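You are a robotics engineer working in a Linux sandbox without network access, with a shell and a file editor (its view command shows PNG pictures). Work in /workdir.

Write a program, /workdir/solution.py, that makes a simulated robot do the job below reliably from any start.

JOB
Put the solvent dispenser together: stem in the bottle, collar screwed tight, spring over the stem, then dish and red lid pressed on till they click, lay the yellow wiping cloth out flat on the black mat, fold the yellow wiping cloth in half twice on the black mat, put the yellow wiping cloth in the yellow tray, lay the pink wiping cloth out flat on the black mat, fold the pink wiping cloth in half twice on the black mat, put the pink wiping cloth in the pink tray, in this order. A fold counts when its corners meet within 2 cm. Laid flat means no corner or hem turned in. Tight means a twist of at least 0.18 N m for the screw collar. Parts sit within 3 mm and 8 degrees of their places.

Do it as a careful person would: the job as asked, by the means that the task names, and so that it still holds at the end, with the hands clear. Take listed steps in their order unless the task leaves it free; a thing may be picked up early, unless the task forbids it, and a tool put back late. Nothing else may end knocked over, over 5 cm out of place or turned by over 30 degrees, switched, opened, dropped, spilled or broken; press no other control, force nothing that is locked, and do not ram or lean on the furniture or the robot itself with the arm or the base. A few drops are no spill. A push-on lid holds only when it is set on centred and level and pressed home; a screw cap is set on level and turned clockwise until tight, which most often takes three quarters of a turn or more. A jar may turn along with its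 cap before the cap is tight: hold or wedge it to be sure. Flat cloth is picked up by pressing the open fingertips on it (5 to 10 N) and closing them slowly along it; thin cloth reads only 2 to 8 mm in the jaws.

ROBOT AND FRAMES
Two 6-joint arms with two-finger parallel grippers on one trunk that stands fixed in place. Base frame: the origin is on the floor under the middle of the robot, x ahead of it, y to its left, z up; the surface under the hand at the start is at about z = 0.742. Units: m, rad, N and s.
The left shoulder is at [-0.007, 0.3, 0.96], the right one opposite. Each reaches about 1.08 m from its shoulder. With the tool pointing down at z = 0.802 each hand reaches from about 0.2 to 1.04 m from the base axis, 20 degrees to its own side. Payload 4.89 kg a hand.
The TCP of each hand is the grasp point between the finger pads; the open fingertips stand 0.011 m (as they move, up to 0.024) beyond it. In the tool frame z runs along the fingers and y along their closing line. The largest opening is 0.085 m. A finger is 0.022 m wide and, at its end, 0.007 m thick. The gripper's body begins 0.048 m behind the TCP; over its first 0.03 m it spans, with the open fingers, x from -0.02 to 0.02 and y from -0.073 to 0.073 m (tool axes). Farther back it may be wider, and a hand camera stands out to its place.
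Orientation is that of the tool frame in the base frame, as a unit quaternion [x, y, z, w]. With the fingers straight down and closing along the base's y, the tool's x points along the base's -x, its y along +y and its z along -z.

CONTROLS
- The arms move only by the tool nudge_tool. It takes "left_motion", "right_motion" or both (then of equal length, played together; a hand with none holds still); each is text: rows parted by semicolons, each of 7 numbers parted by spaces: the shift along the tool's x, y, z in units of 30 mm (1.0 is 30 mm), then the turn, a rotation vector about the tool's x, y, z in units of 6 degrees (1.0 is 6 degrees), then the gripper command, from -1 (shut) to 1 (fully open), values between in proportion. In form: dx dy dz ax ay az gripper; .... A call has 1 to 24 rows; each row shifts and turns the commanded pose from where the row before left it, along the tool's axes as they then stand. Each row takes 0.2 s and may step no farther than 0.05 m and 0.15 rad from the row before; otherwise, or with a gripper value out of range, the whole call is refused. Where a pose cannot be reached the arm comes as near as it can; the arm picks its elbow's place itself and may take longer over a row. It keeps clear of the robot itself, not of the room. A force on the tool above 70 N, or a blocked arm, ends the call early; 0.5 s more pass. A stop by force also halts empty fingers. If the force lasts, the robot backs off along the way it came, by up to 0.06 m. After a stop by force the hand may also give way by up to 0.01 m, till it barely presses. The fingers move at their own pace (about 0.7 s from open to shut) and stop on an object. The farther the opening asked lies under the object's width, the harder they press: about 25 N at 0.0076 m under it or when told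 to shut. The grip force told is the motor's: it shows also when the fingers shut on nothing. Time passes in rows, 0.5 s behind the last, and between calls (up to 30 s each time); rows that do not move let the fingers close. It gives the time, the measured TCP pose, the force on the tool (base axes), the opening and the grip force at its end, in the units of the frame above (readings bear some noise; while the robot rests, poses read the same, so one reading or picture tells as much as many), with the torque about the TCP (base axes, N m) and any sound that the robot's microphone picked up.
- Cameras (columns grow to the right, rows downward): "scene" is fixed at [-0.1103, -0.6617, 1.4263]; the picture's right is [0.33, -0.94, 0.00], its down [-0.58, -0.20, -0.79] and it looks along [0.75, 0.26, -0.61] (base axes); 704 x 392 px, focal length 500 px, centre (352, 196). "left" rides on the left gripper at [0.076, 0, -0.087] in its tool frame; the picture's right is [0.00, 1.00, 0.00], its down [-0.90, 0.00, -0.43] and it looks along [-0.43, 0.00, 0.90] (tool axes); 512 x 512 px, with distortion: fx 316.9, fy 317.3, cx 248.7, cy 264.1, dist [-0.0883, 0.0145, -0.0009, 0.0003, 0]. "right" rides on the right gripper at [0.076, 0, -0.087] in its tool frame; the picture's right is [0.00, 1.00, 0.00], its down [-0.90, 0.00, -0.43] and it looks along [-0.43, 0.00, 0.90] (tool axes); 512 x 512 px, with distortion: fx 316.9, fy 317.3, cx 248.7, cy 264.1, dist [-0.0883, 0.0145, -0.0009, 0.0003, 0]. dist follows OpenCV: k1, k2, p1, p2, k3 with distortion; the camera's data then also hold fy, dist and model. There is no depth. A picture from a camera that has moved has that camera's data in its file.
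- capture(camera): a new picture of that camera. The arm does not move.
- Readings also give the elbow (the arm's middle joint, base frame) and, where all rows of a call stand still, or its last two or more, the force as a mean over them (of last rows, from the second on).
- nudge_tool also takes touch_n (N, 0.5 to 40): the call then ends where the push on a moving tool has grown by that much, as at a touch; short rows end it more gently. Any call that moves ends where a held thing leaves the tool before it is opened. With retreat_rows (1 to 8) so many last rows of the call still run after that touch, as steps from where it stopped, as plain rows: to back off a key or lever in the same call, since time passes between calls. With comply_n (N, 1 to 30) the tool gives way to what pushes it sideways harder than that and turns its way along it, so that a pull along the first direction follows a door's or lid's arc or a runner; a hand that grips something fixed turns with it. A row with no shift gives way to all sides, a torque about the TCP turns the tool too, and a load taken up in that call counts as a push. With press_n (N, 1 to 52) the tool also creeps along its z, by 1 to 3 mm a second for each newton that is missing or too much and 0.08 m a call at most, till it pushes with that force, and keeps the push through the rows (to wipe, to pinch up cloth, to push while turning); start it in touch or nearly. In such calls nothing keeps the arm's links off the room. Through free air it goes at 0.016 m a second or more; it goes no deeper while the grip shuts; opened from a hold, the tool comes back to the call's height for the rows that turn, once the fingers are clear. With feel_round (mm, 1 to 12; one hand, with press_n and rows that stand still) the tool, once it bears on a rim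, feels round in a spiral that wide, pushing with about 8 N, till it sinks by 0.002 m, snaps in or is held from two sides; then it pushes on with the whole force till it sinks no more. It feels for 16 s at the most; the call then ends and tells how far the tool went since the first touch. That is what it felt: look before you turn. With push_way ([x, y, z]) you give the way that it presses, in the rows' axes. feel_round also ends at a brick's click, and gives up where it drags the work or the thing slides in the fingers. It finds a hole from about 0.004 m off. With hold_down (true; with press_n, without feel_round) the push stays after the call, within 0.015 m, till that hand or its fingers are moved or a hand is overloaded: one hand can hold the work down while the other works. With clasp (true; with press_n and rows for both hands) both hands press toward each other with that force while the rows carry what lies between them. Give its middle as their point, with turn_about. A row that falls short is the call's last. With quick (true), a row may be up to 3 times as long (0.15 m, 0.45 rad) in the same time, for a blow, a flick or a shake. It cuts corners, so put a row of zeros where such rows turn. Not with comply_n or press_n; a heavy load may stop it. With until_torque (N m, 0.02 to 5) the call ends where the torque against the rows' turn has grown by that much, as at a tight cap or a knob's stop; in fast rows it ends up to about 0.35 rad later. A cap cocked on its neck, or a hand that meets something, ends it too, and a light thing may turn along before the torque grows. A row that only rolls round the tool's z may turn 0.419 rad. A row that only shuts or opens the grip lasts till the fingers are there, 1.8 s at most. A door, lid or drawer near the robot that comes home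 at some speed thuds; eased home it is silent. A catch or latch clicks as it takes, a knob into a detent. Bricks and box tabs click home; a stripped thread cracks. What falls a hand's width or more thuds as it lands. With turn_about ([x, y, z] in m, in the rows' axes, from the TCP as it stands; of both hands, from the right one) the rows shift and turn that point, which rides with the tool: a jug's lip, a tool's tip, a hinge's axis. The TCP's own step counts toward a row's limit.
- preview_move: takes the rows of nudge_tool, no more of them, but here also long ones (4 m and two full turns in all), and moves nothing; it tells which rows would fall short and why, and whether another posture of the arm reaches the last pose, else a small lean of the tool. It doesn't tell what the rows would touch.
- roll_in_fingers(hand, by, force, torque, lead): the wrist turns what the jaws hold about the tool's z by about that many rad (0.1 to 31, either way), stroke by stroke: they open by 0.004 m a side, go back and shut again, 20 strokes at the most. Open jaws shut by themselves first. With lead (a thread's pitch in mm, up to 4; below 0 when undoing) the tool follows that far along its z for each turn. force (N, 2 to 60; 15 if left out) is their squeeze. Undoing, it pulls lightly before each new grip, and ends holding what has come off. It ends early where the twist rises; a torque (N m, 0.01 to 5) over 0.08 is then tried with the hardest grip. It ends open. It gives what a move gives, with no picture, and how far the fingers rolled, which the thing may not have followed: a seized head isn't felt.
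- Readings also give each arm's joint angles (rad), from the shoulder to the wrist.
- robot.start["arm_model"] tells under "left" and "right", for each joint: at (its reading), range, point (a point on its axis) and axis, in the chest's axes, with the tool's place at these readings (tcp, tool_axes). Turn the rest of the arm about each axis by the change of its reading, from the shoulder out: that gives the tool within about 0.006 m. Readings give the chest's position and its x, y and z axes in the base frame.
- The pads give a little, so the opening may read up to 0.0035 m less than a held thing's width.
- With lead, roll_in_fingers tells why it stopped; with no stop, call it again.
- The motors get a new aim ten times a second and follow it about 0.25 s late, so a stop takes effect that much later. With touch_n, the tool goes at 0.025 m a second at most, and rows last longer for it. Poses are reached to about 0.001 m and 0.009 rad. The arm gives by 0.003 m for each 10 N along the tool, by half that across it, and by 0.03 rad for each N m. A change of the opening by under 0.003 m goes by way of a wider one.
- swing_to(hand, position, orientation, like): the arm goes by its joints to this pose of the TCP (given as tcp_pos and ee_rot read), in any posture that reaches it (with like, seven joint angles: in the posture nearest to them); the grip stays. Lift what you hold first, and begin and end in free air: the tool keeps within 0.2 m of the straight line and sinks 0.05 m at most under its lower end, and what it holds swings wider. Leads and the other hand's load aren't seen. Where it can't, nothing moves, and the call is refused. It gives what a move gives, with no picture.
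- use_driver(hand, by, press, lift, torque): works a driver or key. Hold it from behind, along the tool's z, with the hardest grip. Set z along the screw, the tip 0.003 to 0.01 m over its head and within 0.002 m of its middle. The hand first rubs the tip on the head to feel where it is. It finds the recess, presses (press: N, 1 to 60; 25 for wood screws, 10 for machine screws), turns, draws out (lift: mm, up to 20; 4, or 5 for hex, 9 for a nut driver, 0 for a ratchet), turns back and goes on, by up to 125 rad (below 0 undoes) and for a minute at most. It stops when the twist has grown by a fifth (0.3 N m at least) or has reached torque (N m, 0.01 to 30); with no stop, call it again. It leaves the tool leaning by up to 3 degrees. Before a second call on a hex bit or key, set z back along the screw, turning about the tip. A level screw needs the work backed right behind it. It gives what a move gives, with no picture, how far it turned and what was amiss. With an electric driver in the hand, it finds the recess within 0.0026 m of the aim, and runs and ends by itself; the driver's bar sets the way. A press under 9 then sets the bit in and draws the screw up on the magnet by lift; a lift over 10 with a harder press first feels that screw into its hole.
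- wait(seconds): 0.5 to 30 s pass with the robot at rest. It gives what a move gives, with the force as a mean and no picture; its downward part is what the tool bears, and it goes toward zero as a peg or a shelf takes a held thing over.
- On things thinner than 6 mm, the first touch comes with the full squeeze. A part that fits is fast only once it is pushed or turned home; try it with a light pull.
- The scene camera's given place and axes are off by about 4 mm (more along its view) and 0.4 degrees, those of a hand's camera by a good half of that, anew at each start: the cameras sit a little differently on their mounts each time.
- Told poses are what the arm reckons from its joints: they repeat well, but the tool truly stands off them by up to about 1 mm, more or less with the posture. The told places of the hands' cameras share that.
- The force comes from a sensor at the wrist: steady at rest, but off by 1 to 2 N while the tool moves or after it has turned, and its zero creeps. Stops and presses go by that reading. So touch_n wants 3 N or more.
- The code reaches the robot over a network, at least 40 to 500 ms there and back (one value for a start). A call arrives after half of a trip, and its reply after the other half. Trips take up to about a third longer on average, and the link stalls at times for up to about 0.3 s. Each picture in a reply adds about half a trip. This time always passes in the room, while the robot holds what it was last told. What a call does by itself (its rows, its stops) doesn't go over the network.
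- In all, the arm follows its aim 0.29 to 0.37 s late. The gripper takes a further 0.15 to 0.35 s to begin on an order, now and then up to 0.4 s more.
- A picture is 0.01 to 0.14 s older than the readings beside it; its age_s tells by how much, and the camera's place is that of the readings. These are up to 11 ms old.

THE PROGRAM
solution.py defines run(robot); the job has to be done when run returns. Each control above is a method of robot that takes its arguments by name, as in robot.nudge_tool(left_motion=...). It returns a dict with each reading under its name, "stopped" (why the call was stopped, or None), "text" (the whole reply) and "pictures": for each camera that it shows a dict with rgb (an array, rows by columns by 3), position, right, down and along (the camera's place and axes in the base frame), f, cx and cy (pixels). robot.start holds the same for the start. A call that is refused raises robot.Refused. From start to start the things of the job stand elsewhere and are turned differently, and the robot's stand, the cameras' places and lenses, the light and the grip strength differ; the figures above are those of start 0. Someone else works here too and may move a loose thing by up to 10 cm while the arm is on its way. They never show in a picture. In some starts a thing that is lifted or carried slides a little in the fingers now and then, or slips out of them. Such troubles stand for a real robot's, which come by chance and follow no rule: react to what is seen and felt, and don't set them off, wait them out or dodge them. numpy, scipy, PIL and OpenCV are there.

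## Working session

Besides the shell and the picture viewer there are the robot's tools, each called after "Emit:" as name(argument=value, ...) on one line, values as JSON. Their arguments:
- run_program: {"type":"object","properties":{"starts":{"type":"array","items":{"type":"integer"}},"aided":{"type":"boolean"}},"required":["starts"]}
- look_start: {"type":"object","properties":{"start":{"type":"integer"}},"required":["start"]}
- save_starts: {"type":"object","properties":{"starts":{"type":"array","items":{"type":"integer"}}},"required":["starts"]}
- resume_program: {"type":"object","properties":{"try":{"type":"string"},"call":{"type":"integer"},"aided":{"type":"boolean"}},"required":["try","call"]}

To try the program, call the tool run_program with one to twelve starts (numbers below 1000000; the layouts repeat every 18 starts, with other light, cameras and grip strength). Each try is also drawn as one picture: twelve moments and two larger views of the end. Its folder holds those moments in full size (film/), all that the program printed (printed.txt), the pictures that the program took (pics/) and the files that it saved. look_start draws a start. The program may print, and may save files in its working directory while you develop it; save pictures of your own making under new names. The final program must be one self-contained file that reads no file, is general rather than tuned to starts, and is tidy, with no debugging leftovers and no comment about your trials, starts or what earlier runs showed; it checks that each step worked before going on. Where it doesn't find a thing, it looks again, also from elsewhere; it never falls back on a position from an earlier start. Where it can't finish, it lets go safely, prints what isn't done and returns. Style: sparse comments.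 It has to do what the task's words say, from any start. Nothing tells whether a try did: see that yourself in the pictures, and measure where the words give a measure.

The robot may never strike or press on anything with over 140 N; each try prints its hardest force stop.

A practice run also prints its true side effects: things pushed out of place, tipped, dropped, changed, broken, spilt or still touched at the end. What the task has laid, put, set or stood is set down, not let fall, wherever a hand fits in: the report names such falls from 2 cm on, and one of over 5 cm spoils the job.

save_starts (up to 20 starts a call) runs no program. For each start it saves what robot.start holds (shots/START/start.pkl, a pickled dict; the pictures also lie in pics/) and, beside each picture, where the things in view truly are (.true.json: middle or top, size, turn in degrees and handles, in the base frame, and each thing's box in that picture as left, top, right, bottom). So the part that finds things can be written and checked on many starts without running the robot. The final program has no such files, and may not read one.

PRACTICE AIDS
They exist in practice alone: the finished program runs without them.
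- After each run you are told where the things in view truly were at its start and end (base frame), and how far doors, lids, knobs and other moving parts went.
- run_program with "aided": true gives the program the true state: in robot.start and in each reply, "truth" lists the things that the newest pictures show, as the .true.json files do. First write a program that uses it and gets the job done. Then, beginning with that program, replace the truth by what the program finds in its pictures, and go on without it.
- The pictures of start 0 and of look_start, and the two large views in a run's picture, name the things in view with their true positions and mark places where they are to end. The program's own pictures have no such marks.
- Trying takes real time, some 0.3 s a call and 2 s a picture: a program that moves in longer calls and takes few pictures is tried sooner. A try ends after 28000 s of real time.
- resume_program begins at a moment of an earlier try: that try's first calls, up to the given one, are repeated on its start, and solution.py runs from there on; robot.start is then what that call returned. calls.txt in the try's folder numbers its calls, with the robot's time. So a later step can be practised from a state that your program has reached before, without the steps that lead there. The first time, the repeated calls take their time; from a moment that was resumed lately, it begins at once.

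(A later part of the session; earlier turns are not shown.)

```bash
cd /workdir && cat src/cloth.py
```

```text
TIP = tip_length(0)
SIDE_PITCH = math.radians(68)
SIDE_YAW = {"left": -1.35, "right": 1.2}
HOOK = vec(0.5, -0.04, 0)
HANG_Z = 0.915
AHEAD = vec(1, 0, 0)
LEFT = vec(0, 1, 0)
STILL = np.zeros(3)
HALF = CLOTH_SIDE / 2


class Cloth:
    """Lays one cloth out, folds it and puts it in its tray."""

    def __init__(self, rig, mat, colour, obstacles):
        self.rig, self.mat, self.colour, self.obstacles = rig, mat, colour, obstacles
        self.tray = None
        self.picks = 0

    def tip(self, hand):
        p, R = self.rig.pose(hand)
        return p + R[:, 2] * TIP

    def holds(self, hand):
        return self.rig.opening[hand] == 0 and self.rig.gap(hand) > 0.0005

    def reach(self, hand, tip, R, square=False, then=STILL):
        """The pose that puts the shut fingertips at tip, leant outward as far as needed; square keeps both level."""
        out = tip - self.rig.kin[hand].point[0]
        for angle in np.radians(np.arange(0, 60, 3)):
            leant = lean(R, R[:, 0] * (R[:, 0] @ out) if square else out, angle)
            p = tip - leant[:, 2] * TIP
            if self.rig.reaches(hand, p, leant) and (then is STILL or self.rig.reaches(hand, p + then, leant)):
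                return p, leant
        raise Trouble("a place is out of reach")

    def carry(self, paths, **options):
        """Moves hands that hold the cloth."""
        rig = self.rig
        holding = [h for h in paths if rig.opening[h] == 0]
        if rig.play(paths, **options) or rig.short or not all(self.holds(h) for h in holding):
            raise Trouble("the %s cloth was not carried to its place" % self.colour)

    def look(self, centre, z):
        rig = self.rig
        eye = rig.leaning("right", at(centre + AHEAD * 0.065, z), down(0, -0.15))
        rig.play({"left": [(vec(0.45, 0.15, 1.0) + LEFT * max(0.0, centre[1] + 0.25), down(-1.1, 0.3), GAP_MAX)], "right": [eye + (GAP_MAX,)]})
        return rig.look("right")

    def locate_tray(self):
        spots = [self.mat + vec(dx, dy, 0) for dx, dy in ((0.05, -0.29), (0.18, -0.29), (-0.08, -0.29), (0.05, -0.15), (0.05, 0.3))]
        for spot, z in ([(self.tray.middle, 0.99)] if self.tray else []) + [(spot, 1.14) for spot in spots]:
            tray = find_tray(self.look(spot, z), self.colour, spot)
            if tray and z < 1.1 and norm(tray.middle - spot) < 0.03:
                self.tray = tray
                keep(self.rig, "tray")  #D
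                return
            if tray:
                self.tray = find_tray(self.look(tray.middle, 0.99), self.colour, tray.middle) or tray
                return
        if self.tray is None:
            raise Trouble("the %s tray was not found" % self.colour)

    def locate(self, *spots):
        """The cloth's outline, looked for at the spots and then all over the table."""
        spots += tuple(self.mat + vec(dx, dy, 0) for dx, dy in ((0, 0), (0.06, 0.3), (0.22, 0.25), (0.05, -0.25), (0.25, -0.1), (-0.05, 0.5)))
        for spot in spots:
            outline = find_cloth(self.look(spot, 1.12), self.colour, spot, self.tray)
            if outline and (not outline.whole or norm(outline.middle - spot) > 0.15):
                outline = find_cloth(self.look(outline.middle, 1.12), self.colour, outline.middle, self.tray)
            if outline:
                return outline
        return None

    def set_on(self, spots, opening):
        """Sets each hand's fingertips down at its (spot, orientation, shift to come)."""
        rig = self.rig
        low = {}
        for hand, (spot, R, shift) in spots.items():
            p, R = self.reach(hand, at(spot, MAT_Z), R, opening > 0, shift)
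            low[hand] = p + UP * (0.001 + 0.011 * abs(R[2, 0])) + R[:, 2] * (TIP - tip_length(opening)), R
        if rig.play({h: [(p + UP * 0.09, R, opening), (p + UP * 0.025, R)] for h, (p, R) in low.items()}) or rig.short:
            raise Trouble("the %s cloth was not reached" % self.colour)
        rig.play({h: [pose] for h, pose in low.items()}, step=0.01, touch_n=8)

    def rise(self, hands, *heights):
        rig = self.rig
        rig.play({h: [self.reach(h, self.tip(h) + UP * up, rig.pose(h)[1]) for up in heights] for h in hands})

    def pinch(self, spots, opening):
        """Pinches the cloth up at each hand's (spot, orientation, drift while closing); true if all hold it."""
        rig = self.rig
        self.set_on(spots, opening)
        poses = {h: rig.pose(h) + (spots[h][2],) for h in spots}
        rig.play({h: [(p + drift * k, R, opening * (1 - k)) for k in (0, 0, 0.2, 0.4, 0.6, 0.8, 1, 1, 1)]
                  for h, (p, R, drift) in poses.items()}, press_n=7)
        log("closed", opening, [rig.gap(h) for h in spots], rig.now["time_s"])  #D
        self.rise(spots, 0.012)
        log("pinched", [rig.gap(h) for h in spots])  #D
        if all(rig.gap(hand) > 0.0012 for hand in spots):
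            return True
        self.let_go({h: -s[2] for h, s in spots.items()}, opening)
        return False

    def wipe(self, spots, force=4):
        """Draws the cloth along under each hand's shut fingertips: (spot, orientation, shift)."""
        rig = self.rig
        self.set_on(spots, 0)
        poses = {h: rig.pose(h) + (spots[h][2],) for h in spots}
        rig.play({h: [(p, R), (p, R), (p + shift, R)] for h, (p, R, shift) in poses.items()}, step=0.008, press_n=force)
        self.rise(spots, 0.02, 0.16)

    def let_go(self, shifts, opening, **options):
        rig = self.rig
        poses = {h: rig.pose(h) + (shift,) for h, shift in shifts.items()}
        rig.play({h: [(p + shift * k, R, opening * min(k, 1)) for k in (0.2, 0.4, 0.6, 0.8, 1, 1.15)]
                  for h, (p, R, shift) in poses.items()}, **options)
        self.rise(shifts, 0.03, 0.15)

    def set_down(self):
        """Lays the cloth on the mat if a hand still holds it, and clears the hands."""
        rig = self.rig
        holders = [h for h in HANDS if self.holds(h)][-1:]
        for hand in HANDS:
            if hand not in holders:
                rig.grip(hand, max(rig.opening[hand], 0.04))
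                self.rise([hand], max(0.005, 0.95 - self.tip(hand)[2]))
                rig.move(hand, self.station(hand, 0.25, 1.0))
        for hand in holders:
            end = self.mat + vec(-0.08, 0.06, 0)
            R = down(-1.1 if hand == "left" else 0.0)
            self.rise([hand], max(0.005, 1.08 - self.tip(hand)[2]))
            rig.move(hand, *[self.reach(hand, end + AHEAD * back + UP * up, R) for back, up in ((0.12, 0.35), (0.06, 0.15), (0, 0.018))])
            self.let_go({hand: STILL}, 0.05)

    def station(self, hand, away=0.21, z=0.96):
        return at(HOOK - heading(SIDE_YAW[hand]) * away, z), down(SIDE_YAW[hand], SIDE_PITCH), GAP_MAX

    def scan(self, taker, holder):
        """Turns the hanging cloth before the taker's camera."""
        rig = self.rig
        z = rig.pose(holder)[0][2]
        for _ in range(4):
            self.carry({holder: [(at(HOOK, z), down(-1.2))], taker: [self.station(taker)]})
            view = rig.look(taker)
            mask, low = hanging_mask(view, self.colour, HOOK)
            if mask is not None and (abs(low[2] - HANG_Z) < 0.02 or z in (1.06, 1.31)):
                break
            z = float(np.clip(z - 0.1 if mask is None else z + HANG_Z - low[2], 1.06, 1.31))
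        else:
            raise Trouble("the hanging cloth is not seen")
        sights = [(view, mask, -1.2)]
        for yaw in (-0.4, 0.4, 1.2):
            self.carry({holder: [(at(HOOK, z), down(yaw))] * 2}, swing=0.14)
            view = rig.look(taker)
            sights.append((view, hanging_mask(view, self.colour, HOOK)[0], yaw))
        hull = Hull(HOOK, [s for s in sights if s[1] is not None], low[2])
        if hull.low is None:
            raise Trouble("the hanging cloth is not seen")
        log("scan", taker, "len", self.tip(holder)[2] - hull.low, rig.now["time_s"])  #D
        return hull

    def take(self, taker, holder, hull, up):
        """Grips the hanging cloth at its hem, that far over its lowest corner."""
        rig = self.rig
        way = heading(SIDE_YAW[taker])
        ends = hull.ends(hull.low + max(up, 0.025))
        lowest = np.mean(hull.ends(hull.low), 0)

        def yaw_for(near, far):
            return wrap(bearing(way) - bearing(far - near))

        def cost(pair):
            awkward = abs(yaw_for(*pair) - 0.25 * SIDE_YAW[holder])
            return awkward + 99 * (awkward > 2.4) + 100 * norm(pair[0] - lowest) * (up < 0.03)

        near, far = min((ends, ends[::-1]), key=cost)
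        yaw = yaw_for(near, far)
        aim = (near if up > 0.03 else lowest) + unit(far - near) * (0.024 if up > 0.03 else 0.017)
        R = down(SIDE_YAW[taker], SIDE_PITCH)
        goal = at(HOOK + turn(UP * yaw) @ aim, hull.low + up) - R[:, 2] * TIP
        lowest = at(HOOK + turn(UP * yaw) @ lowest, hull.low)
        self.carry({holder: [(rig.pose(holder)[0], down(yaw))] * 4, taker: [(goal - way * 0.1, R, 0.06 if up > 0.03 else 0.045)] * 4})
        view = rig.look(taker)
        seen = hanging_mask(view, self.colour, lowest)[1]
        if seen is not None and norm(seen - lowest) < 0.06:
            goal = goal + (seen - lowest) * (1 if up < 0.03 else UP)
        flip(rig, self.colour, view, "pre", view.project(goal + R[:, 2] * TIP))  #D
        rig.move(taker, (goal - way * 0.08, R), (goal, R), step=0.03)
        gap = rig.grip(taker, 0)
        log("took", taker, up, gap, rig.now["time_s"])  #D
        if gap < 0.0008:
            rig.move(taker, (goal - way * 0.12, R, GAP_MAX))
        return gap >= 0.0008

    def level(self, middle, Rl, Rr, slack):
        """Brings both hands, which hold the cloth, side by side."""
        left, right = self.tip("left"), self.tip("right")
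        span = norm(left - right) - slack
        paths = {h: [] for h in HANDS}
        for t in (0.3, 0.65, 1):
            centre = (left + right) / 2 * (1 - t) + middle * t
            side = unit(unit(left - right) * (1 - t) + LEFT * t) * span / 2
            for h, R, k in zip(HANDS, (Rl, Rr), (1, -1)):
                paths[h].append(self.reach(h, centre + side * k, down(*(angles(self.rig.pose(h)[1]) * (1 - t) + angles(R) * t))))
        self.carry(paths)

    def hand_over(self, taker, holder):
        rig = self.rig
        self.level(at(HOOK, 1.15), down(-1.1, 0.6), down(1.1, 0.6), 0.015)
        rig.grip(holder, GAP_MAX)
        p, R = rig.pose(holder)
        rig.move(holder, (p - R[:, 2] * 0.06, R))
        self.carry({holder: [self.station(holder, 0.25, 1.0)], taker: [(at(HOOK, 1.27), down(-1.2))]})

    def stretch(self, most):
        """Draws the hands apart till the cloth is taut; returns their distance."""
        rig = self.rig
        way = self.tip("left") - self.tip("right")
        shift = unit(way) * max(most - norm(way), 0.002) / 2
        (pl, Rl), (pr, Rr) = rig.pose("left"), rig.pose("right")
        taut = rig.play({"left": [(pl + shift, Rl)], "right": [(pr - shift, Rr)]}, step=0.003, touch_n=3)
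        log("stretch", norm(way), norm(self.tip("left") - self.tip("right")), bool(taut), [rig.gap(h) for h in HANDS])  #D
        return norm(self.tip("left") - self.tip("right")) - 0.006 * bool(taut)

    def spread(self, ends, way, depth, drag, last):
        """Lays down what hangs that deep from the hands, drawing them along way to their (tip, orientation) in ends."""
        run = depth + drag
        path = [(-way * back, up) for back, up in ((run, depth + 0.035), (run - 0.02, depth), (run - depth * 0.55, depth * 0.45))]
        self.carry({h: [self.reach(h, at(tip + shift, MAT_Z + up), R) for shift, up in path + last[h]]
                    for h, (tip, R) in ends.items()}, step=0.035)

    def pick_up(self, outline):
        """Lifts the cloth by a corner of its outline, another one each time, or else out of the tray."""
        grips = []
        for _, p, into, angle in sorted(outline.corners(), key=lambda k: k[3]) if outline else ():
            spot, R = p + into * 0.04, down(wrap(2 * bearing(into)) / 2)
            room = clearance(at(spot, MAT_Z + TIP) + hand_points(0.05) @ R.T, self.obstacles + self.tray.rim())
            if room > 0.01 and outline.inset(spot) > 0.008 and spot[0] > self.mat[0] - HALF - 0.035:
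                grips.append((spot, R))
        grips = grips or [(outline.middle, down()) if outline else (self.tray.middle, down(self.tray.skew))]
        spot, R = grips[-(self.picks // 2 + 1) % len(grips) if self.picks % 2 else self.picks // 2 % len(grips)]
        self.picks += 1
        draw(self.rig, self.colour, outline, "heap", [spot])  #D
        if not self.pinch({"right": (spot, R, STILL)}, 0.05):
            return False
        yaw = angles(R)[0]
        above = at((spot + self.mat + vec(-0.1, 0.15, 0)) / 2, 1.17)
        self.carry({"right": [self.reach("right", at(spot, 0.92), R), self.reach("right", above, down(yaw / 2 - 0.6)), (at(HOOK, 1.2), down(-1.2))]})
        return True

    def untangle(self):
        """Passes the hanging cloth from corner to corner, then lays it down doubled, with one hem lying free."""
        holder, taker = "right", "left"
        for turns in range(8):
            hull = self.scan(taker, holder)
            if holder == "left" and (self.tip(holder)[2] - hull.low > 0.255 or turns > 2):
                if self.take(taker, holder, hull, 0.07):
                    break
            elif self.take(taker, holder, hull, 0.014):
                self.hand_over(taker, holder)
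                holder, taker = taker, holder
        else:
            raise Trouble("no corner of the %s cloth was caught" % self.colour)
        Rl, Rr = down(-1.1, 0.55), down(1.1, 0.55)
        self.level(at(self.mat + vec(-0.1, 0.1, 0), 1.08), Rl, Rr, -0.01)
        side = LEFT * self.stretch(0.35) / 2
        end = self.mat + vec(0.08, 0.05, 0)
        last = {h: [(-AHEAD * 0.035, 0.03), (STILL, 0.012)] for h in HANDS}
        self.spread({"left": (end + side, Rl), "right": (end - side, Rr)}, AHEAD, 0.22, 0.025, last)
        self.let_go({"left": LEFT * 0.02, "right": -LEFT * 0.02}, 0.05)

    def relay(self, left, right):
        """Takes the near corners, lets the cloth hang from them and lays it on the mat."""
        along = unit(at(right - left, 0))
        into = np.cross(UP, along)
        opening = 0.032
        spots = {h: (corner + into * (0.006 + opening / 2) + along * k * 0.014, down(bearing(along * k)), into * opening / 2)
                 for h, corner, k in (("left", left, 1), ("right", right, -1))}
        if not self.pinch(spots, opening):
            return False
        Rl, Rr = down(-math.pi / 2), down(math.pi / 2)
        self.level(at(self.mat + vec(0.0, 0.03, 0), 1.04), Rl, Rr, 0.0)
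        side = LEFT * self.stretch(norm(self.tip("left") - self.tip("right")) + 0.05) / 2
        inset = 0.006 + opening
        end = self.mat + AHEAD * (inset - HALF - 0.022)
        last = {h: [(AHEAD * 0.002, 0.025), (AHEAD * 0.014, 0.004)] for h in HANDS}
        self.spread({"left": (end + side, Rl), "right": (end - side, Rr)}, -AHEAD, CLOTH_SIDE - inset - 0.005, 0.025, last)
        self.let_go({h: -AHEAD * 0.034 for h in HANDS}, opening, press_n=3)
        return True

    def unroll(self, outline):
        """Draws the cloth away by its far corners, which unrolls the near hem."""
        nl, nr, fr, fl = outline.box()
        across, ahead = unit(fl - fr), unit(fl - nl)
        spots = {}
        for h, corner, k in (("left", fl, 1), ("right", fr, -1)):
            shift = AHEAD * np.clip(self.mat[0] + 0.165 - corner[0], 0.01, 0.075)
            spots[h] = corner - across * k * 0.03 - ahead * 0.022, down(-0.6 * k), shift
        log("unroll", [s[2][0] for s in spots.values()])  #D
        self.wipe(spots)

    def on_mat(self, outline):
        return outline.whole and np.abs(outline.points - self.mat)[:, :2].max() < MAT_SIDE / 2 + 0.004

    def lay_flat(self, outline):
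        relays, fresh = 0, False
        for _ in range(24):
            draw(self.rig, self.colour, outline, "lay")  #D
            spread = outline.area / CLOTH_SIDE ** 2 if outline else 0
            if spread > 0.9 and outline.misfit(CLOTH_SIDE, CLOTH_SIDE) < 0.011 and self.on_mat(outline):
                return outline
            hems = outline.hems() if spread > 0.3 and norm((outline.middle - self.mat)[:2]) < 0.15 else []
            log("hems", [round(float(h[0]), 1) for h in hems], "spread", spread, self.rig.now["time_s"])  #D
            if fresh and spread > 0.8:
                self.unroll(outline)
                fresh = False
            elif hems and hems[0][0] < 6 and relays < (4 if spread > 0.9 else 2):
                relays += 1
                fresh = self.relay(*hems[0][1:])
            else:
                relays, fresh = 0, False
                if self.pick_up(outline):
                    self.untangle()
            outline = self.locate()
        raise Trouble("the %s cloth could not be laid flat" % self.colour)

    def folded(self, centre, width, slack):
        """The outline of the cloth, which has to lie folded to that width."""
        outline = find_cloth(self.look(centre, 1.04 if width > HALF else 0.98), self.colour, centre, self.tray)
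        draw(self.rig, self.colour, outline, "fold%d" % (1 + (width == HALF)))  #D
        if outline is None or outline.misfit(width, HALF) > slack or not self.on_mat(outline):
            raise Trouble("the corners of the %s cloth do not meet" % self.colour)
        return outline

    def fold_across(self, outline):
        """Lifts the cloth by its middle line, so that it hangs doubled, and lays it down that way."""
        nl, nr, fr, fl = outline.quad()
        left, right = (nl + fl) / 2, (nr + fr) / 2
        across = unit(left - right)
        if not self.pinch({"left": (left - across * 0.025, down(bearing(-across)), STILL),
                           "right": (right + across * 0.025, down(bearing(across)), STILL)}, 0.04):
            raise Trouble("the %s cloth was not pinched up" % self.colour)
        side = LEFT * (norm(self.tip("left") - self.tip("right")) + 0.003) / 2
        Rl, Rr = down(-math.pi / 2), down(math.pi / 2)
        self.level(at((left + right) / 2, MAT_Z + 0.165), Rl, Rr, -0.003)
        scene(self.rig, self.colour, "hang")  #D
        end = self.mat + vec(-0.1, 0.015, 0)
        last = {h: [(AHEAD * 0.035, 0.03), (STILL, 0.008)] for h in HANDS}
        self.spread({"left": (end + side, Rl), "right": (end - side, Rr)}, -AHEAD, 0.118, 0.075, last)
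        self.let_go({h: -AHEAD * 0.026 for h in HANDS}, 0.03)
        return self.folded(end + AHEAD * 0.05, CLOTH_SIDE, 0.016)

    def scoop(self, outline, travel, rolls, least):
        """Pushes the right edge up against a finger that pins the cloth; true if the jaws then hold that much."""
        rig = self.rig
        nl, nr, fr, fl = outline.box()
        edge, into = (nr + fr) / 2, unit(nl + fl - nr - fr)

        def pose(k, z):
            roll, opening = rolls[0] + (rolls[1] - rolls[0]) * k, travel * (1 - k)
            R = lean(down(bearing(into) - math.pi / 2), into, roll)
            pad = at(edge + into * (travel * k - 0.006), z + 0.007 * math.sin(roll))
            return pad + R[:, 1] * opening / 2 - R[:, 2] * tip_length(opening), R, opening

        p, R, _ = pose(0, MAT_Z)
        rig.move("right", (p + UP * 0.07, R, travel), (p + UP * 0.015, R))
        rig.move("right", (p - UP * 0.004, R), step=0.005, touch_n=5)
        z = MAT_Z + rig.pose("right")[0][2] - p[2]
        log("touch", z - MAT_Z)  #D
        for shares in ((0, 0, 0.17, 0.33, 0.5), (0.67, 0.83, 1, 1, 1)):
            rig.move("right", *[pose(k, z) for k in shares], press_n=8)
            z += rig.pose("right")[0][2] - pose(shares[-1], z)[0][2]
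        log("scooped", travel, rig.gap("right"), z - MAT_Z, rig.now["time_s"])  #D
        if rig.gap("right") > least:
            return True
        rig.move("right", *[pose(k, z) for k in (0.8, 0.6, 0.4, 0.2, 0, 0)], press_n=3)
        self.rise(["right"], 0.03, 0.12)
        return False

    def fold_along(self, outline):
        """Turns the right half over onto the left one."""
        rig = self.rig
        for travel in (0.045, 0.052, 0.048):
            if self.scoop(outline, travel, (0.12, 0.35), 0.0032):
                break
            outline = self.folded(outline.middle, CLOTH_SIDE, 0.018)
        else:
            raise Trouble("the edge of the %s cloth was not caught" % self.colour)
        nl, nr, fr, fl = outline.box()
        middle, way = at((nl + nr + fr + fl) / 4, MAT_Z), unit(nl + fl - nr - fr)
        radius = norm(nl - nr) / 2 - travel + 0.006

        def on_arc(k):
            R = lean(down(bearing(way) - math.pi / 2), way, 0.35 - 0.65 * k)
            tip = middle - way * (radius + 0.001 * k) * math.cos(k * math.pi) + UP * (0.8 * radius * math.sin(k * math.pi) + 0.004 + 0.011 * k)
            return tip - R[:, 2] * TIP, R

        self.carry({"right": [on_arc(k) for k in np.array((2, 4, 6, 8, 10, 12, 14, 16, 17, 18)) / 18]})
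        p, R = rig.pose("right")
        drift = (way + UP * 2 * abs(R[2, 1])) * 0.015
        rig.move("right", *[(p + drift * k, R, 0.03 * k) for k in (0.25, 0.5, 0.75, 1, 1)])
        rig.move("right", (p + drift + way * 0.045, R), (p + drift + way * 0.05 + UP * 0.08, R), step=0.012)
        self.rise(["right"], 0.06)
        self.locate_tray()
        return self.folded(middle + way * HALF / 2, HALF, 0.016)

    def stow(self, outline):
        """Draws the folded cloth by its last fold over the rim into the tray."""
        rig = self.rig
        for travel in (0.035, 0.04, 0.045):
            if self.scoop(outline, travel, (0.25, 0.25), 0.0022):
                break
            outline = self.folded(outline.middle, HALF, 0.018)
        else:
            raise Trouble("the folded %s cloth was not caught" % self.colour)
        tip, way = at(self.tip("right"), MAT_Z), heading(self.tray.skew - math.pi / 2)
        end = self.tray.middle + way * (HALF / 2 - travel + 0.009)
        gate = self.tray.middle - way * (TRAY_SIDE / 2 + 0.03)
        yaw = angles(rig.pose("right")[1])[0]
        tail, last = tip + heading(yaw + math.pi / 2) * 0.08, tip
        path = [(tip + UP * 0.015, yaw)]
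        curve = [tip * (1 - t) ** 2 + (gate - way * 0.09) * 2 * t * (1 - t) + gate * t * t for t in np.linspace(0.1, 1, 10)]
        for k, p in enumerate(curve + [gate + way * 0.03, gate + way * 0.06]):
            tail = p + unit(tail - p) * 0.08
            path.append((at(p, MAT_Z + min(0.07, 0.04 + 0.02 * k)), bearing(p - tail) + math.pi / 2))
        path += [(end - way * 0.04 + UP * 0.05, self.tray.skew), (end + way * 0.004 + UP * 0.03, self.tray.skew), (end + UP * 0.012, self.tray.skew)]
        self.carry({"right": [self.reach("right", p, down(yaw)) for p, yaw in path]}, step=0.025)
        self.let_go({"right": way * 0.014}, 0.03)
        peek_tray(self, "end")  #D
        corners_now(self, "end")  #D

    def put_away(self):
        for attempt in range(ROUNDS):
            try:
                self.locate_tray()
                outline = self.locate(self.mat + vec(0.06, 0.3, 0)) if attempt == 0 else self.locate()
                return self.stow(self.fold_along(self.fold_across(self.lay_flat(outline))))
            except Trouble as trouble:
                log("TROUBLE", trouble, self.rig.now["time_s"])  #D
                why = trouble
                self.set_down()
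        raise why
```

```bash
cd /workdir && cat src/disp.py; cat src/dbg.py src/cdbg.py src/x4.py src/x13.py
```

```text
HOVER_Z = 0.915
SHAFT_Z = 0.863
STEM_GRIP = -0.046
STEM_PITCH = math.radians(60)


def clearance(points, cylinders):
    """The least distance from the points to upright cylinders (centre, radius, top)."""
    c = np.array([(p[0], p[1], r, top) for p, r, top in cylinders])
    side = np.linalg.norm(points[:, None, :2] - c[:, :2], axis=-1) - c[:, 2]
    above = points[:, None, 2] - c[:, 3]
    return float(np.where((side > 0) & (above > 0), np.hypot(side, above), np.maximum(side, above)).min())


class Dispenser:
    """Puts the dispenser together with the right hand."""

    def __init__(self, rig, mat):
        self.rig, self.mat = rig, mat
        self.neck = self.post = None
        self.top = NECK_Z
        self.loose = ["stem", "collar", "spring", "dish", "lid"]
        self.fitted = []
        self.places = {}
        self.tip_way = self.width = 0.0
        self.soft = []

    def go(self, *marks, **options):
        return self.rig.move("right", *marks, **options)

    def travel(self, p, R, opening=None):
        """Rises clear of the bottle and goes to a pose above the table."""
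        now, held = self.rig.pose("right")
        clear = max(HOVER_Z, self.top + 0.05)
        marks = [self.rig.leaning("right", at(now, clear), held, self.rig.gap("right"))] if now[2] < clear - 0.01 else []
        return self.go(*marks, self.rig.leaning("right", p, R) + (() if opening is None else (opening,)))

    def floor(self, p):
        return MAT_Z if np.abs(p - self.mat)[:2].max() < MAT_SIDE / 2 + 0.01 else TABLE_Z

    def towers(self, margin=0.0):
        out = []
        if self.neck is not None:
            out += [(self.neck, 0.028 + margin, 0.815), (self.neck, (0.015 if self.top == NECK_Z else 0.022) + margin, self.top)]
        if self.post is not None:
            out.append((self.post, 0.015 + margin, POST_Z))
        return out

    def obstacles(self, but):
        out = self.towers() + [(p, 0.004, 0.775) for p in self.soft]
        for name, p in self.places.items():
            if name == "stem" and but != name:
                out += [(p + heading(self.tip_way) * s, 0.008, 0.765) for s in np.linspace(-0.055, 0.055, 8)]
            elif name != but:
                out.append((p, PARTS[name][0], TABLE_Z + PARTS[name][1]))
        return out

    def spot(self, view, name, near, half):
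        """Notes where the picture shows the part, if it does."""
        if name == "stem":
            p, way, score = find_stem(view, near, half, self.towers(0.003))
            if score > 0.42:
                self.places[name], self.tip_way = p, way
            return score > 0.42
        p, score = find_part(view, name, near, half, self.towers(0.003))
        if score > 0.52:
            self.places[name] = p
        return score > 0.52

    def survey(self, wanted):
        """Looks over the table from one place after another till the wanted things are found."""
        middle = self.mat + vec(0.2, 0.05, 0)
        for dx, dy, z, yaw in ((0.19, 0.0, 1.06, 0), (0.25, 0.16, 1.02, 0), (0.29, -0.08, 1.0, 0), (0.0, 0.05, 1.06, 0),
                               (0.3, 0.05, 1.0, 1.5), (0.3, 0.1, 1.0, -1.5), (0.05, -0.12, 1.0, 0), (0.05, 0.25, 1.0, 0)):
            self.travel(at(self.mat + vec(dx, dy, 0), z), down(yaw), GAP_MAX)
            view = self.rig.look("right")
            if self.rig.wall == math.inf:
                self.rig.wall = find_wall(view, self.mat) or math.inf
                log("wall", self.rig.wall - self.mat[0])  #D
            if self.neck is None:
                p, score = find_bottle(view, middle, 0.25)
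                self.neck = at(p, NECK_Z) if score > 0.55 else None
            if self.post is None:
                p, score = find_post(view, middle, 0.25)
                self.post = p if score > 0.8 else None
            for name in self.loose:
                if name not in self.places:
                    self.spot(view, name, middle, 0.33)
            if self.neck is not None and self.post is not None and self.rig.wall < math.inf and all(name in self.places for name in wanted):
                return
        if self.neck is None or any(name not in self.places for name in wanted):
            raise Trouble("not all parts of the dispenser were found")

    def calibrate(self):
        """Sees the neck from three sides, which also tells how the camera sits on its mount."""
        for _ in range(3):
            seen, effects = [], []
            for yaw, beyond in ((-1.5, 0.0), (0.0, 0.0), (1.5, 0.0), (1.5, 0.075)):
                self.travel(at(self.neck + heading(yaw) * beyond, 0.925), down(yaw), GAP_MAX)
                view = self.rig.look("right")
                p, score = find_bottle(view, self.neck, 0.12)
                p, fit = edge_fit(view, at(p, NECK_Z), [(-view.shades.light, 0.011, NECK_Z, 0, 0.3)], 0.005)
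                if score > 0.4 and fit > 0.7:
                    ray = p - view.pos
                    seen.append(p[:2])
                    effects.append(np.c_[np.eye(2), np.c_[np.eye(2), -ray[:2] / ray[2]] @ self.rig.pose("right")[1]])
                    self.neck = p
            if len(seen) == 4:
                x = np.linalg.lstsq(np.vstack(effects), np.concatenate(seen), rcond=None)[0]
                log("calib", x, np.vstack(effects) @ x - np.concatenate(seen))  #D
                if np.abs(np.vstack(effects) @ x - np.concatenate(seen)).max() < 0.001 and norm(x[2:]) < 0.012:
                    self.neck = at(x, NECK_Z)
                    self.rig.bias["right"] += x[2:]
                    return
            self.neck = None
            self.survey(())
        raise Trouble("the bottle's neck was not found")

    def grasps(self, name):
        """Ways to take a part: (cost, TCP, orientation, opening, width)."""
        p = self.places[name]
        floor = self.floor(p)
        if name != "stem":
            width = 2 * PARTS[name][0]
            for yaw in np.radians(np.arange(-165, 166, 15)):
                for pitch in np.radians((0, 6, -6, 12, -12, 18, -18)):
                    R = down(yaw, pitch)
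                    tip = at(p, floor + (0.005 if name == "dish" else 0.003) + 0.011 * abs(math.sin(pitch)))
                    tip += at(R[:, 2], 0) * 0.007
                    yield 0.1 * abs(yaw) + 3 * abs(pitch), tip - R[:, 2] * tip_length(width), R, width + 0.016, width
            return
        axis = heading(self.tip_way) * math.cos(STEM_SLOPE) - UP * math.sin(STEM_SLOPE)
        middle = at(p, floor + 0.011)
        R = down(wrap(self.tip_way + math.pi), STEM_PITCH + STEM_SLOPE - math.pi / 2)
        yield 0.0, middle + axis * STEM_GRIP - R[:, 2] * (tip_length(0.012) - 0.007), R, 0.036, 0.012
        for yaw in (wrap(self.tip_way), wrap(self.tip_way + math.pi)):
            for pitch in np.radians((0, 10, -10, 20, -20)):
                for roll in np.radians((0, 8, -8, 16, -16)):
                    R = down(yaw, pitch, roll)
                    for along, width in ((-0.044, 0.012), (-0.012, 0.021)):
                        cost = 0.6 + 0.1 * abs(yaw) + abs(pitch) + 2 * abs(roll) + 0.2 * (width > 0.02)
                        yield cost, middle + axis * along - R[:, 2] * (tip_length(width) - 0.006), R, width + 0.02, width

    def choose(self, name):
        obstacles = self.obstacles(name)
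        ranked = []
        for cost, p, R, opening, width in self.grasps(name):
            room = clearance(p + hand_points(opening) @ R.T, obstacles)
            if abs(angles(R)[0]) < 2.95:
                ranked.append((cost + 150 * max(0.0, 0.01 - room) + 400 * max(0.0, 0.002 - room), p, R, opening, width))
        for grasp in sorted(ranked, key=lambda g: g[0]):
            if all(self.rig.reaches("right", grasp[1] + UP * dz, grasp[2], grasp[3]) for dz in (0, 0.03)):
                return grasp[1:]
        raise Trouble("the %s lies out of reach" % name)

    def examine(self, name):
        """Looks at the part from above its noted place; true if it still lies there."""
        before = self.places.pop(name)
        view = self.rig.look("right")
        if not self.spot(view, name, before, 0.03) and not self.spot(view, name, before, 0.13):
            return False
        if name != "stem":
            self.places[name], fit = refine_part(view, name, self.places[name], self.floor(self.places[name]))
            if fit < 0.35:
                del self.places[name]
                return False
        plan = Plan(view, self.places[name], 0.1, 0.76, 0.008)
        cloth = (plan.of(view.shades.pink) > 0.7) & plan.seen & ~plan.behind(self.towers(0.004))
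        self.soft = list(plan.P[cloth])
        return norm((self.places[name] - before)[:2]) < 0.025

    def pick(self, name):
        """Takes the part; returns the pose in which it was gripped."""
        rig = self.rig
        for _ in range(8):
            if name not in self.places:
                self.survey([name])
            p, R, opening, width = self.choose(name)
            self.travel(at(self.places[name], HOVER_Z - 0.02), down(angles(R)[0]), GAP_MAX)
            if not self.examine(name):
                continue
            p, R, opening, width = self.choose(name)
            self.go(rig.leaning("right", at(p, HOVER_Z - 0.02), R, opening) + (opening,), (p + UP * 0.03, R))
            if not self.go((p, R), step=0.01, touch_n=8) and abs(rig.grip("right", 0) - width + 0.001) < 0.003:
                tell(rig, "picked " + name)  #D
                self.width = rig.gap("right")
                return rig.pose("right")
            tell(rig, "missed " + name)  #D
            rig.grip("right", opening)
            self.go((p + UP * 0.03, R))
        raise Trouble("the %s could not be picked up" % name)

    def lift(self, p, R):
        return self.go((p + UP * 0.03, R), self.rig.leaning("right", at(p, max(HOVER_Z, self.top + 0.05)), R, 0.05))

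    def holds(self):
        return abs(self.rig.gap("right") - self.width) < 0.003

    def relay_stem(self, p, R):
        """Lays the stem on a free part of the mat, its tip toward the robot's side."""
        centre = self.places.pop("stem")
        others = self.obstacles("stem")
        spots = [self.mat + vec(dx, dy, 0) for dx in (-0.08, -0.02) for dy in (0, -0.07, 0.07)]
        spot = max(spots, key=lambda s: min(0.1, clearance(s[None], others)))
        yaw = angles(R)[0]
        spins = [wrap(way - self.tip_way) for way in np.radians(np.arange(100, 261, 10))]
        spin = min(spins, key=lambda a: abs(yaw + a) + 0.3 * abs(a))
        Z = turn(UP * spin)
        goal = at(spot + Z @ (p - centre), p[2] + MAT_Z - self.floor(centre))
        if self.lift(p, R) or self.go((at(goal, HOVER_Z), Z @ R), (goal + UP * 0.012, Z @ R)):
            return self.lost("stem")
        self.go((goal - UP * 0.001, Z @ R), step=0.005, touch_n=4)
        self.rig.grip("right", 0.04)
        self.places["stem"], self.tip_way = spot, wrap(self.tip_way + spin)

    def aim(self, R):
        """Measures where the bottle stands now, by what is on top of it."""
        for attempt in range(5):
            z = max(0.935, self.top + 0.07) + 0.04 * (attempt % 2)
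            if self.travel(at(self.neck + vec(0.035, 0, 0), z), R):
                continue
            view = self.rig.look("right")
            keep(self.rig, "aim")  #D
            p, fit = edge_fit(view, self.neck, top_edges(view, self.fitted), 0.008)
            log("aim", self.fitted[-1:], p, fit)  #D
            if fit > 0.45 and norm(p - self.neck) < 0.007:
                self.neck = p
                return view
            self.neck = p if fit > 0.45 else at(find_white(view, self.neck, 0.13)[0], NECK_Z)
        raise Trouble("the bottle was not found again")

    def done(self, name, top):
        self.fitted.append(name)
        self.loose.remove(name)
        self.places.pop(name, None)
        self.top = top

    def lost(self, name):
        log("LOST", name)  #D
        self.places.pop(name, None)
        self.rig.grip("right", GAP_MAX)

    def put_stem(self):
        rig = self.rig
        for _ in range(7):
            p, R = self.pick("stem")
            if abs(angles(R)[1] + math.pi / 2 - STEM_PITCH - STEM_SLOPE) > 0.015:
                self.relay_stem(p, R)
                continue
            rig.look("right")  #D
            keep(rig, "gripstem")  #D
            inhand(rig, "stem")  #D
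            if not self.lift(p, R) and self.insert_stem():
                return self.done("stem", SHAFT_Z)
            self.lost("stem")
        raise Trouble("the stem could not be put in the bottle")

    def insert_stem(self):
        rig = self.rig
        upright = down(0.0, STEM_PITCH)
        for _ in range(3):
            self.aim(down(0.0))
            seat = self.neck + UP * (-0.026 - STEM_GRIP) - upright[:, 2] * (tip_length(0.012) - 0.007)
            self.go((seat + UP * 0.115, down(0.0, 0.4)), (seat + UP * 0.105, upright))
            if not self.holds():
                return False
            rig.look("right")  #D
            keep(rig, "overstem")  #D
            inhand(rig, "stem")  #D
            touched = self.go((seat - UP * 0.003, upright), step=0.008, touch_n=5)
            tell(rig, "stem in")  #D
            log("seat", seat)  #D
            if touched and rig.pose("right")[0][2] < seat[2] + 0.025:
                rig.grip("right", 0.045)
                self.go((seat + UP * 0.02 - upright[:, 2] * 0.03, upright), (seat + UP * 0.08 - upright[:, 2] * 0.04, upright))
                return True
            self.go((seat + UP * 0.11, upright))
        raise Trouble("the stem does not go into the bottle")

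    def bring(self, name, meets, rests):
        """Takes a round part and lowers it over the bottle, from where its foot meets it to where it rests."""
        rig = self.rig
        for _ in range(4):
            p, R = self.pick(name)
            centre = self.places.pop(name)
            rig.look("right")  #D
            keep(rig, "grip" + name)  #D
            inhand(rig, name)  #D
            offset = turn(UP * -angles(R)[0]) @ (p - at(centre, self.floor(centre))) * vec(1, 0, 1)
            if self.lift(p, R):
                self.lost(name)
                continue
            R = down(0.0, angles(R)[1])
            for _ in range(3):
                if self.holds():
                    self.aim(R)
                    inhand(rig, name)  #D
                if not self.holds():
                    break
                if self.lower(R, offset, meets, rests):
                    return
            else:
                raise Trouble("the %s does not go on" % name)
            self.lost(name)
        raise Trouble("the %s slips out of the fingers" % name)

    def lower(self, R, offset, meets, rests):
        rig = self.rig
        snaps = rig.snaps

        def height():
            return rig.pose("right")[0][2] - offset[2] - rests

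        self.go((at(self.neck, 0.895) + offset, R), (at(self.neck, meets + 0.005) + offset, R), step=0.025)
        for force, options in ((8, {}), (8, {}), (10, {"feel_round": 3})):
            if not self.holds():
                return False
            touched = self.go((at(self.neck, rests - 0.011) + offset, R), step=0.004, touch_n=5)
            tell(rig, "sink %.4f" % height())  #D
            if not touched and rig.snaps == snaps:
                break
            if height() > 0.002:
                rig.press("right", force, **options)
                tell(rig, "feel %.4f" % height())  #D
                rig.ease("right")
            if height() < 0.002 or rig.snaps > snaps:
                return self.holds()
        self.go((at(rig.pose("right")[0], 0.9 + offset[2]), R))
        return False

    def tighten(self):
        """Turns the collar while pressing the bottle on the table, so that it does not turn along."""
        rig = self.rig
        force, stroke = 8, 1.35
        for _ in range(7):
            rig.grip("right", 0.054)
            axis = at(self.neck, 0.85)
            yaw, idle = angles(rig.pose("right")[1])[0], rig.twist("right")
            start = 2.7 if yaw < 1 else -1.0
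            self.go((axis + UP * 0.006, down(yaw)), (axis + UP * 0.006, down(start)))
            self.go((axis, down(start)))
            idle = np.polyfit((yaw, start), (idle, rig.twist("right")), 1)
            if abs(rig.grip("right", 0) - 2 * PARTS["collar"][0]) > 0.004:
                break
            rig.press("right", force)
            tell(rig, "press")  #D
            yaw, twist = start, 0.0
            while yaw - stroke > -2.75 and twist < 0.24:
                rig.roll("right", stroke, force)
                p, R = rig.pose("right")
                yaw = angles(R)[0]
                tell(rig, "turn %.2f" % (rig.twist("right") - np.polyval(idle, yaw)))  #D
                # Lower than this, the fingertips would rub on the bottle's shoulder.
                if p[2] < 0.841:
                    break
                twist = rig.twist("right") - np.polyval(idle, yaw)
                if twist > 0.1:
                    force, stroke = min(max(force + 4, 16), 28), 0.6
            self.neck = at(rig.pose("right")[0], NECK_Z)
            rig.ease("right")
            if twist >= 0.24:
                return
        raise Trouble("the collar could not be screwed tight")

    def push_home(self, name, rests, snaps):
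        """Presses on the top with the shut fingertips till it has clicked or stands at its height."""
        rig = self.rig
        z = rests + tip_length(0)
        for _ in range(2):
            self.aim(down())
            if rig.snaps > snaps:
                return
            self.go((at(self.neck, z + 0.03), down(), 0), (at(self.neck, z + 0.015), down()), step=0.01)
            if self.go((at(self.neck, z - 0.003), down()), step=0.005, touch_n=4):
                tell(rig, "touch")  #D
                for force in (15, 28, 40):
                    if rig.snaps == snaps:
                        rig.press("right", force, rows=5)
                        tell(rig, "push %.4f" % (rig.pose("right")[0][2] - z))  #D
            rig.ease("right")
            self.go((at(self.neck, z + 0.04), down()))
            rig.grip("right", GAP_MAX)
        if rig.snaps == snaps:
            raise Trouble("the %s did not click" % name)

    def assemble(self):
        rig = self.rig
        self.survey(self.loose)
        self.calibrate()
        self.put_stem()
        self.bring("collar", 0.847, 0.8255)
        self.tighten()
        rig.grip("right", 0.06)
        self.done("collar", SHAFT_Z)
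        things(rig, "bottle", "collar")  #D
        self.bring("spring", 0.863, 0.838)
        rig.grip("right", 0.04)
        self.done("spring", SHAFT_Z)
        for name, meets, rests, top in (("dish", 0.863, 0.8575, 0.8763), ("lid", 0.876, 0.866, 0.88)):
            snaps = rig.snaps
            self.bring(name, meets, rests)
            rig.grip("right", 2 * PARTS[name][0] + 0.018)
            self.done(name, top)
            self.push_home(name, top, snaps)
            things(rig, "bottle", name)  #D


def find_the_mat(rig):
    for x, y, z in ((0.52, -0.41, 1.17), (0.6, -0.3, 1.2), (0.6, -0.5, 1.2)):
        rig.play({"left": [(vec(0.36, 0.25, 1.05), down())], "right": [(vec(x, y, z), down(0, -0.2), GAP_MAX)]})
        mat = find_mat(rig.look("right"))
        if mat is not None:
            return mat
    raise Trouble("the black mat was not found")


def log(*a):
    with open("log.txt", "a") as f:
        print(*[np.round(x, 4).tolist() if isinstance(x, (np.ndarray, float)) else x for x in a], file=f)


def show(rig, tag="", hand="right"):
    n = rig.now
    extra = {k: v for k, v in n.items() if not k.startswith(("left_", "right_", "chest", "right joints", "left joints", "stopped", "stops so", "hardest")) and k not in ("text", "time_s", "pictures", "truth", "arm_model")}
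    log(tag, hand[0], "t", n["time_s"], "p", n[hand + "_tcp_pos"], "F", n[hand + "_ft_force"], "gap", n[hand + "_finger_gap"], (n["stopped"] or "")[:90], extra or "")


def truth(reply, name):
    for t in reply.get("truth", []):
        if t["name"] == name:
            return t


def variant(robot, n):
    return int(round(robot.start["pictures"]["scene"]["position"][0] * 1e4)) % n


_saved = [0]
def save(tag, im):
    _saved[0] += 1
    cv2.imwrite("v%02d_%s.png" % (_saved[0], tag), im[:, :, ::-1] if im.ndim == 3 else im)


import json
def shot(g, cam, tag):
    r = g.robot.capture(camera=cam)
    d = r["pictures"][cam]
    _saved[0] += 1
    name = "s%02d_%s" % (_saved[0], tag)
    cv2.imwrite(name + ".png", d["rgb"][:, :, ::-1])
    meta = {k: (v.tolist() if isinstance(v, np.ndarray) else v) for k, v in d.items() if k != "rgb"}
    meta["truth"] = r.get("truth", [])
    if cam in HANDS:
        meta["tcp"], meta["tool"] = [x.tolist() for x in g.pose(cam)]
        meta["gap"] = g.gap(cam)
    json.dump(meta, open(name + ".json", "w"), default=str)
    return View(d), r


def tell(rig, tag, h="right"):
    n = rig.now
    log(tag, n["time_s"], n[h + "_tcp_pos"], "yaw %.2f" % angles(rig.pose(h)[1])[0], "F", n[h + "_ft_force"], "Tz", n[h + "_torque"][2], "gap", n[h + "_finger_gap"], ("STOP" + n["stopped"].split(":")[1][:28] if n["stopped"] and ":" in n["stopped"] else n["stopped"] or ""), [l[:120] for l in n["text"].split("\n") if not l.startswith(("left", "right", "time", "chest", "stopped"))] or "")


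def things(rig, *names):
    r = rig.robot.capture(camera="scene")
    log("   ", [(t["name"].split()[-1], t.get("centre"), t.get("yaw"), t.get("tilt")) for t in r.get("truth", []) if any(k in t["name"] for k in names)])


def keep(g, tag):
    cam, d = next(iter(g.shot["pictures"].items()))
    _saved[0] += 1
    name = "s%02d_%s" % (_saved[0], tag)
    cv2.imwrite(name + ".png", d["rgb"][:, :, ::-1])
    meta = {k: (v.tolist() if isinstance(v, np.ndarray) else v) for k, v in d.items() if k != "rgb"}
    meta["truth"] = g.shot.get("truth", [])
    meta["tcp"], meta["tool"] = [x.tolist() for x in g.pose(cam)]
    meta["position"] = (np.array(d["position"]) - g.pose(cam)[1] @ g.bias[cam]).tolist()
    meta["gap"] = g.gap(cam)
    json.dump(meta, open(name + ".json", "w"), default=str)


_plain = Rig.call
def _traced(self, name, **args):
    n = _plain(self, name, **args)
    with open("trace.txt", "a") as f:
        for h in HANDS:
            if h + "_motion" in args or args.get("hand") == h:
                opts = {k: v for k, v in args.items() if "motion" not in k and k not in ("hand", "push_way")}
                print(n["time_s"], h[0], "n%d" % (args.get(h + "_motion", "").count(";") + 1), n[h + "_tcp_pos"], np.round(angles(self.pose(h)[1]), 2).tolist(), "F", n[h + "_ft_force"], "Tz", n[h + "_torque"][2], "gap", n[h + "_finger_gap"], n[h + "_grip_force"], opts or "",
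                      (n["stopped"] or "").split(":")[-1][:45], [l[:200] for l in n["text"].split("\n") if not l.startswith(("left_", "right_", "right joints", "left joints", "time", "chest", "stopped"))] or "", file=f)
    return n
Rig.call = _traced


def inhand(rig, name):
    p, R = rig.pose("right")
    for t in rig.shot.get("truth", []):
        if name in t["name"] and "centre" in t:
            log("inhand", name, (np.array(t["centre"]) - p) @ R, t.get("tilt"))


def ctruth(rig, colour):
    return truth(rig.shot, colour + " wiping cloth")


def draw(rig, colour, o, tag, marks=()):
    t = ctruth(rig, colour)
    keep(rig, tag)
    if t: log("  T", tag, t["own_corners"], t["lies_open"], t["top_z"], {k: v for k, v in t.items() if k not in ("name", "centre", "corners", "top_z", "own_corners", "lies_open", "box")} or "")
    if o is None: return
    pl = o.plan
    im = pl.of(pl.view.rgb).copy()
    px = lambda p: tuple(int(round(x)) for x in pl.pixel(p))
    for i, p, into, ang in o.corners():
        cv2.circle(im, px(p), 5, (0, 255, 255), 1); cv2.putText(im, "%d" % math.degrees(ang), px(p), 0, 0.5, (255, 255, 255), 1)
    for k, c in enumerate(t["own_corners"] if t else []):
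        cv2.circle(im, px(c), 4, ((255, 0, 0), (0, 0, 255))[k % 2], -1)
    for m in marks: cv2.circle(im, px(m), 6, (0, 255, 0), 2)
    cv2.putText(im, "%.2f a%.2f" % (t["lies_open"] if t else -1, o.area / CLOTH_SIDE ** 2), (5, len(im) - 10), 0, 1, (255, 255, 255), 2)
    save(tag, im)


def scene(rig, colour, tag):
    r = rig.robot.capture(camera="scene")
    t = truth(r, colour + " wiping cloth")
    if t: log("  S", tag, t["own_corners"], t["lies_open"], t["top_z"])
    save(tag, r["pictures"]["scene"]["rgb"])


def flip(rig, colour, v, tag, uv=None):
    t = ctruth(rig, colour)
    im = v.rgb.copy()
    for k, c in enumerate(t["own_corners"] if t else []):
        q = tuple(int(x) for x in v.project(c)); cv2.circle(im, q, 4, ((255, 0, 0), (0, 0, 255))[k % 2], -1)
    if uv is not None: cv2.circle(im, (int(uv[0]), int(uv[1])), 7, (0, 255, 255), 1)
    if t: log("  H", tag, t["own_corners"])
    save(tag, im[::-1, ::-1])


def corners_now(c, tag):
    t = truth(c.rig.now, c.colour + " wiping cloth")
    if not t: return log("  ?", tag)
    C = np.array(t["own_corners"])
    k = np.argmin(C[:, 2])
    D = C[:, None] - C
    log("  %-8s" % tag, np.round(1000 * (np.delete(C, k, 0) - C[k])).astype(int).tolist(), "spread %.0f/%.0f" % (1000 * np.linalg.norm(D[..., :2], axis=-1).max(), 1000 * np.linalg.norm(D, axis=-1).max()), "K", np.round(C[k], 3).tolist(), "top", t["top_z"], "open", t["lies_open"], "gap", c.rig.gap("right"))


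def peek_tray(c, tag):
    v = c.look(c.tray.middle, 0.95)
    keep(c.rig, tag)
    save(tag, Plan(v, c.tray.middle, 0.11, 0.755, 0.0007).of(v.rgb))


def run(robot):
    rig = Rig(robot)
    try:
        Dispenser(rig, find_the_mat(rig)).assemble()
        log("DONE")
    except Trouble as t:
        log("TROUBLE", t)


def run(robot):
    rig = Rig(robot)
    colour = ("yellow", "pink")[variant(robot, 72) % 2]
    try:
        mat = find_the_mat(rig)
        log(colour, "mat", mat)
        rig.wall = mat[0] + 0.445
        Cloth(rig, mat, colour, [(mat + vec(0.24, 0, 0), 0.028, 0.88), (mat + vec(0.24, 0.1, 0), 0.015, POST_Z)]).put_away()
        log("DONE", rig.now["time_s"])
    except Trouble as t:
        log("FAILED", t)
```

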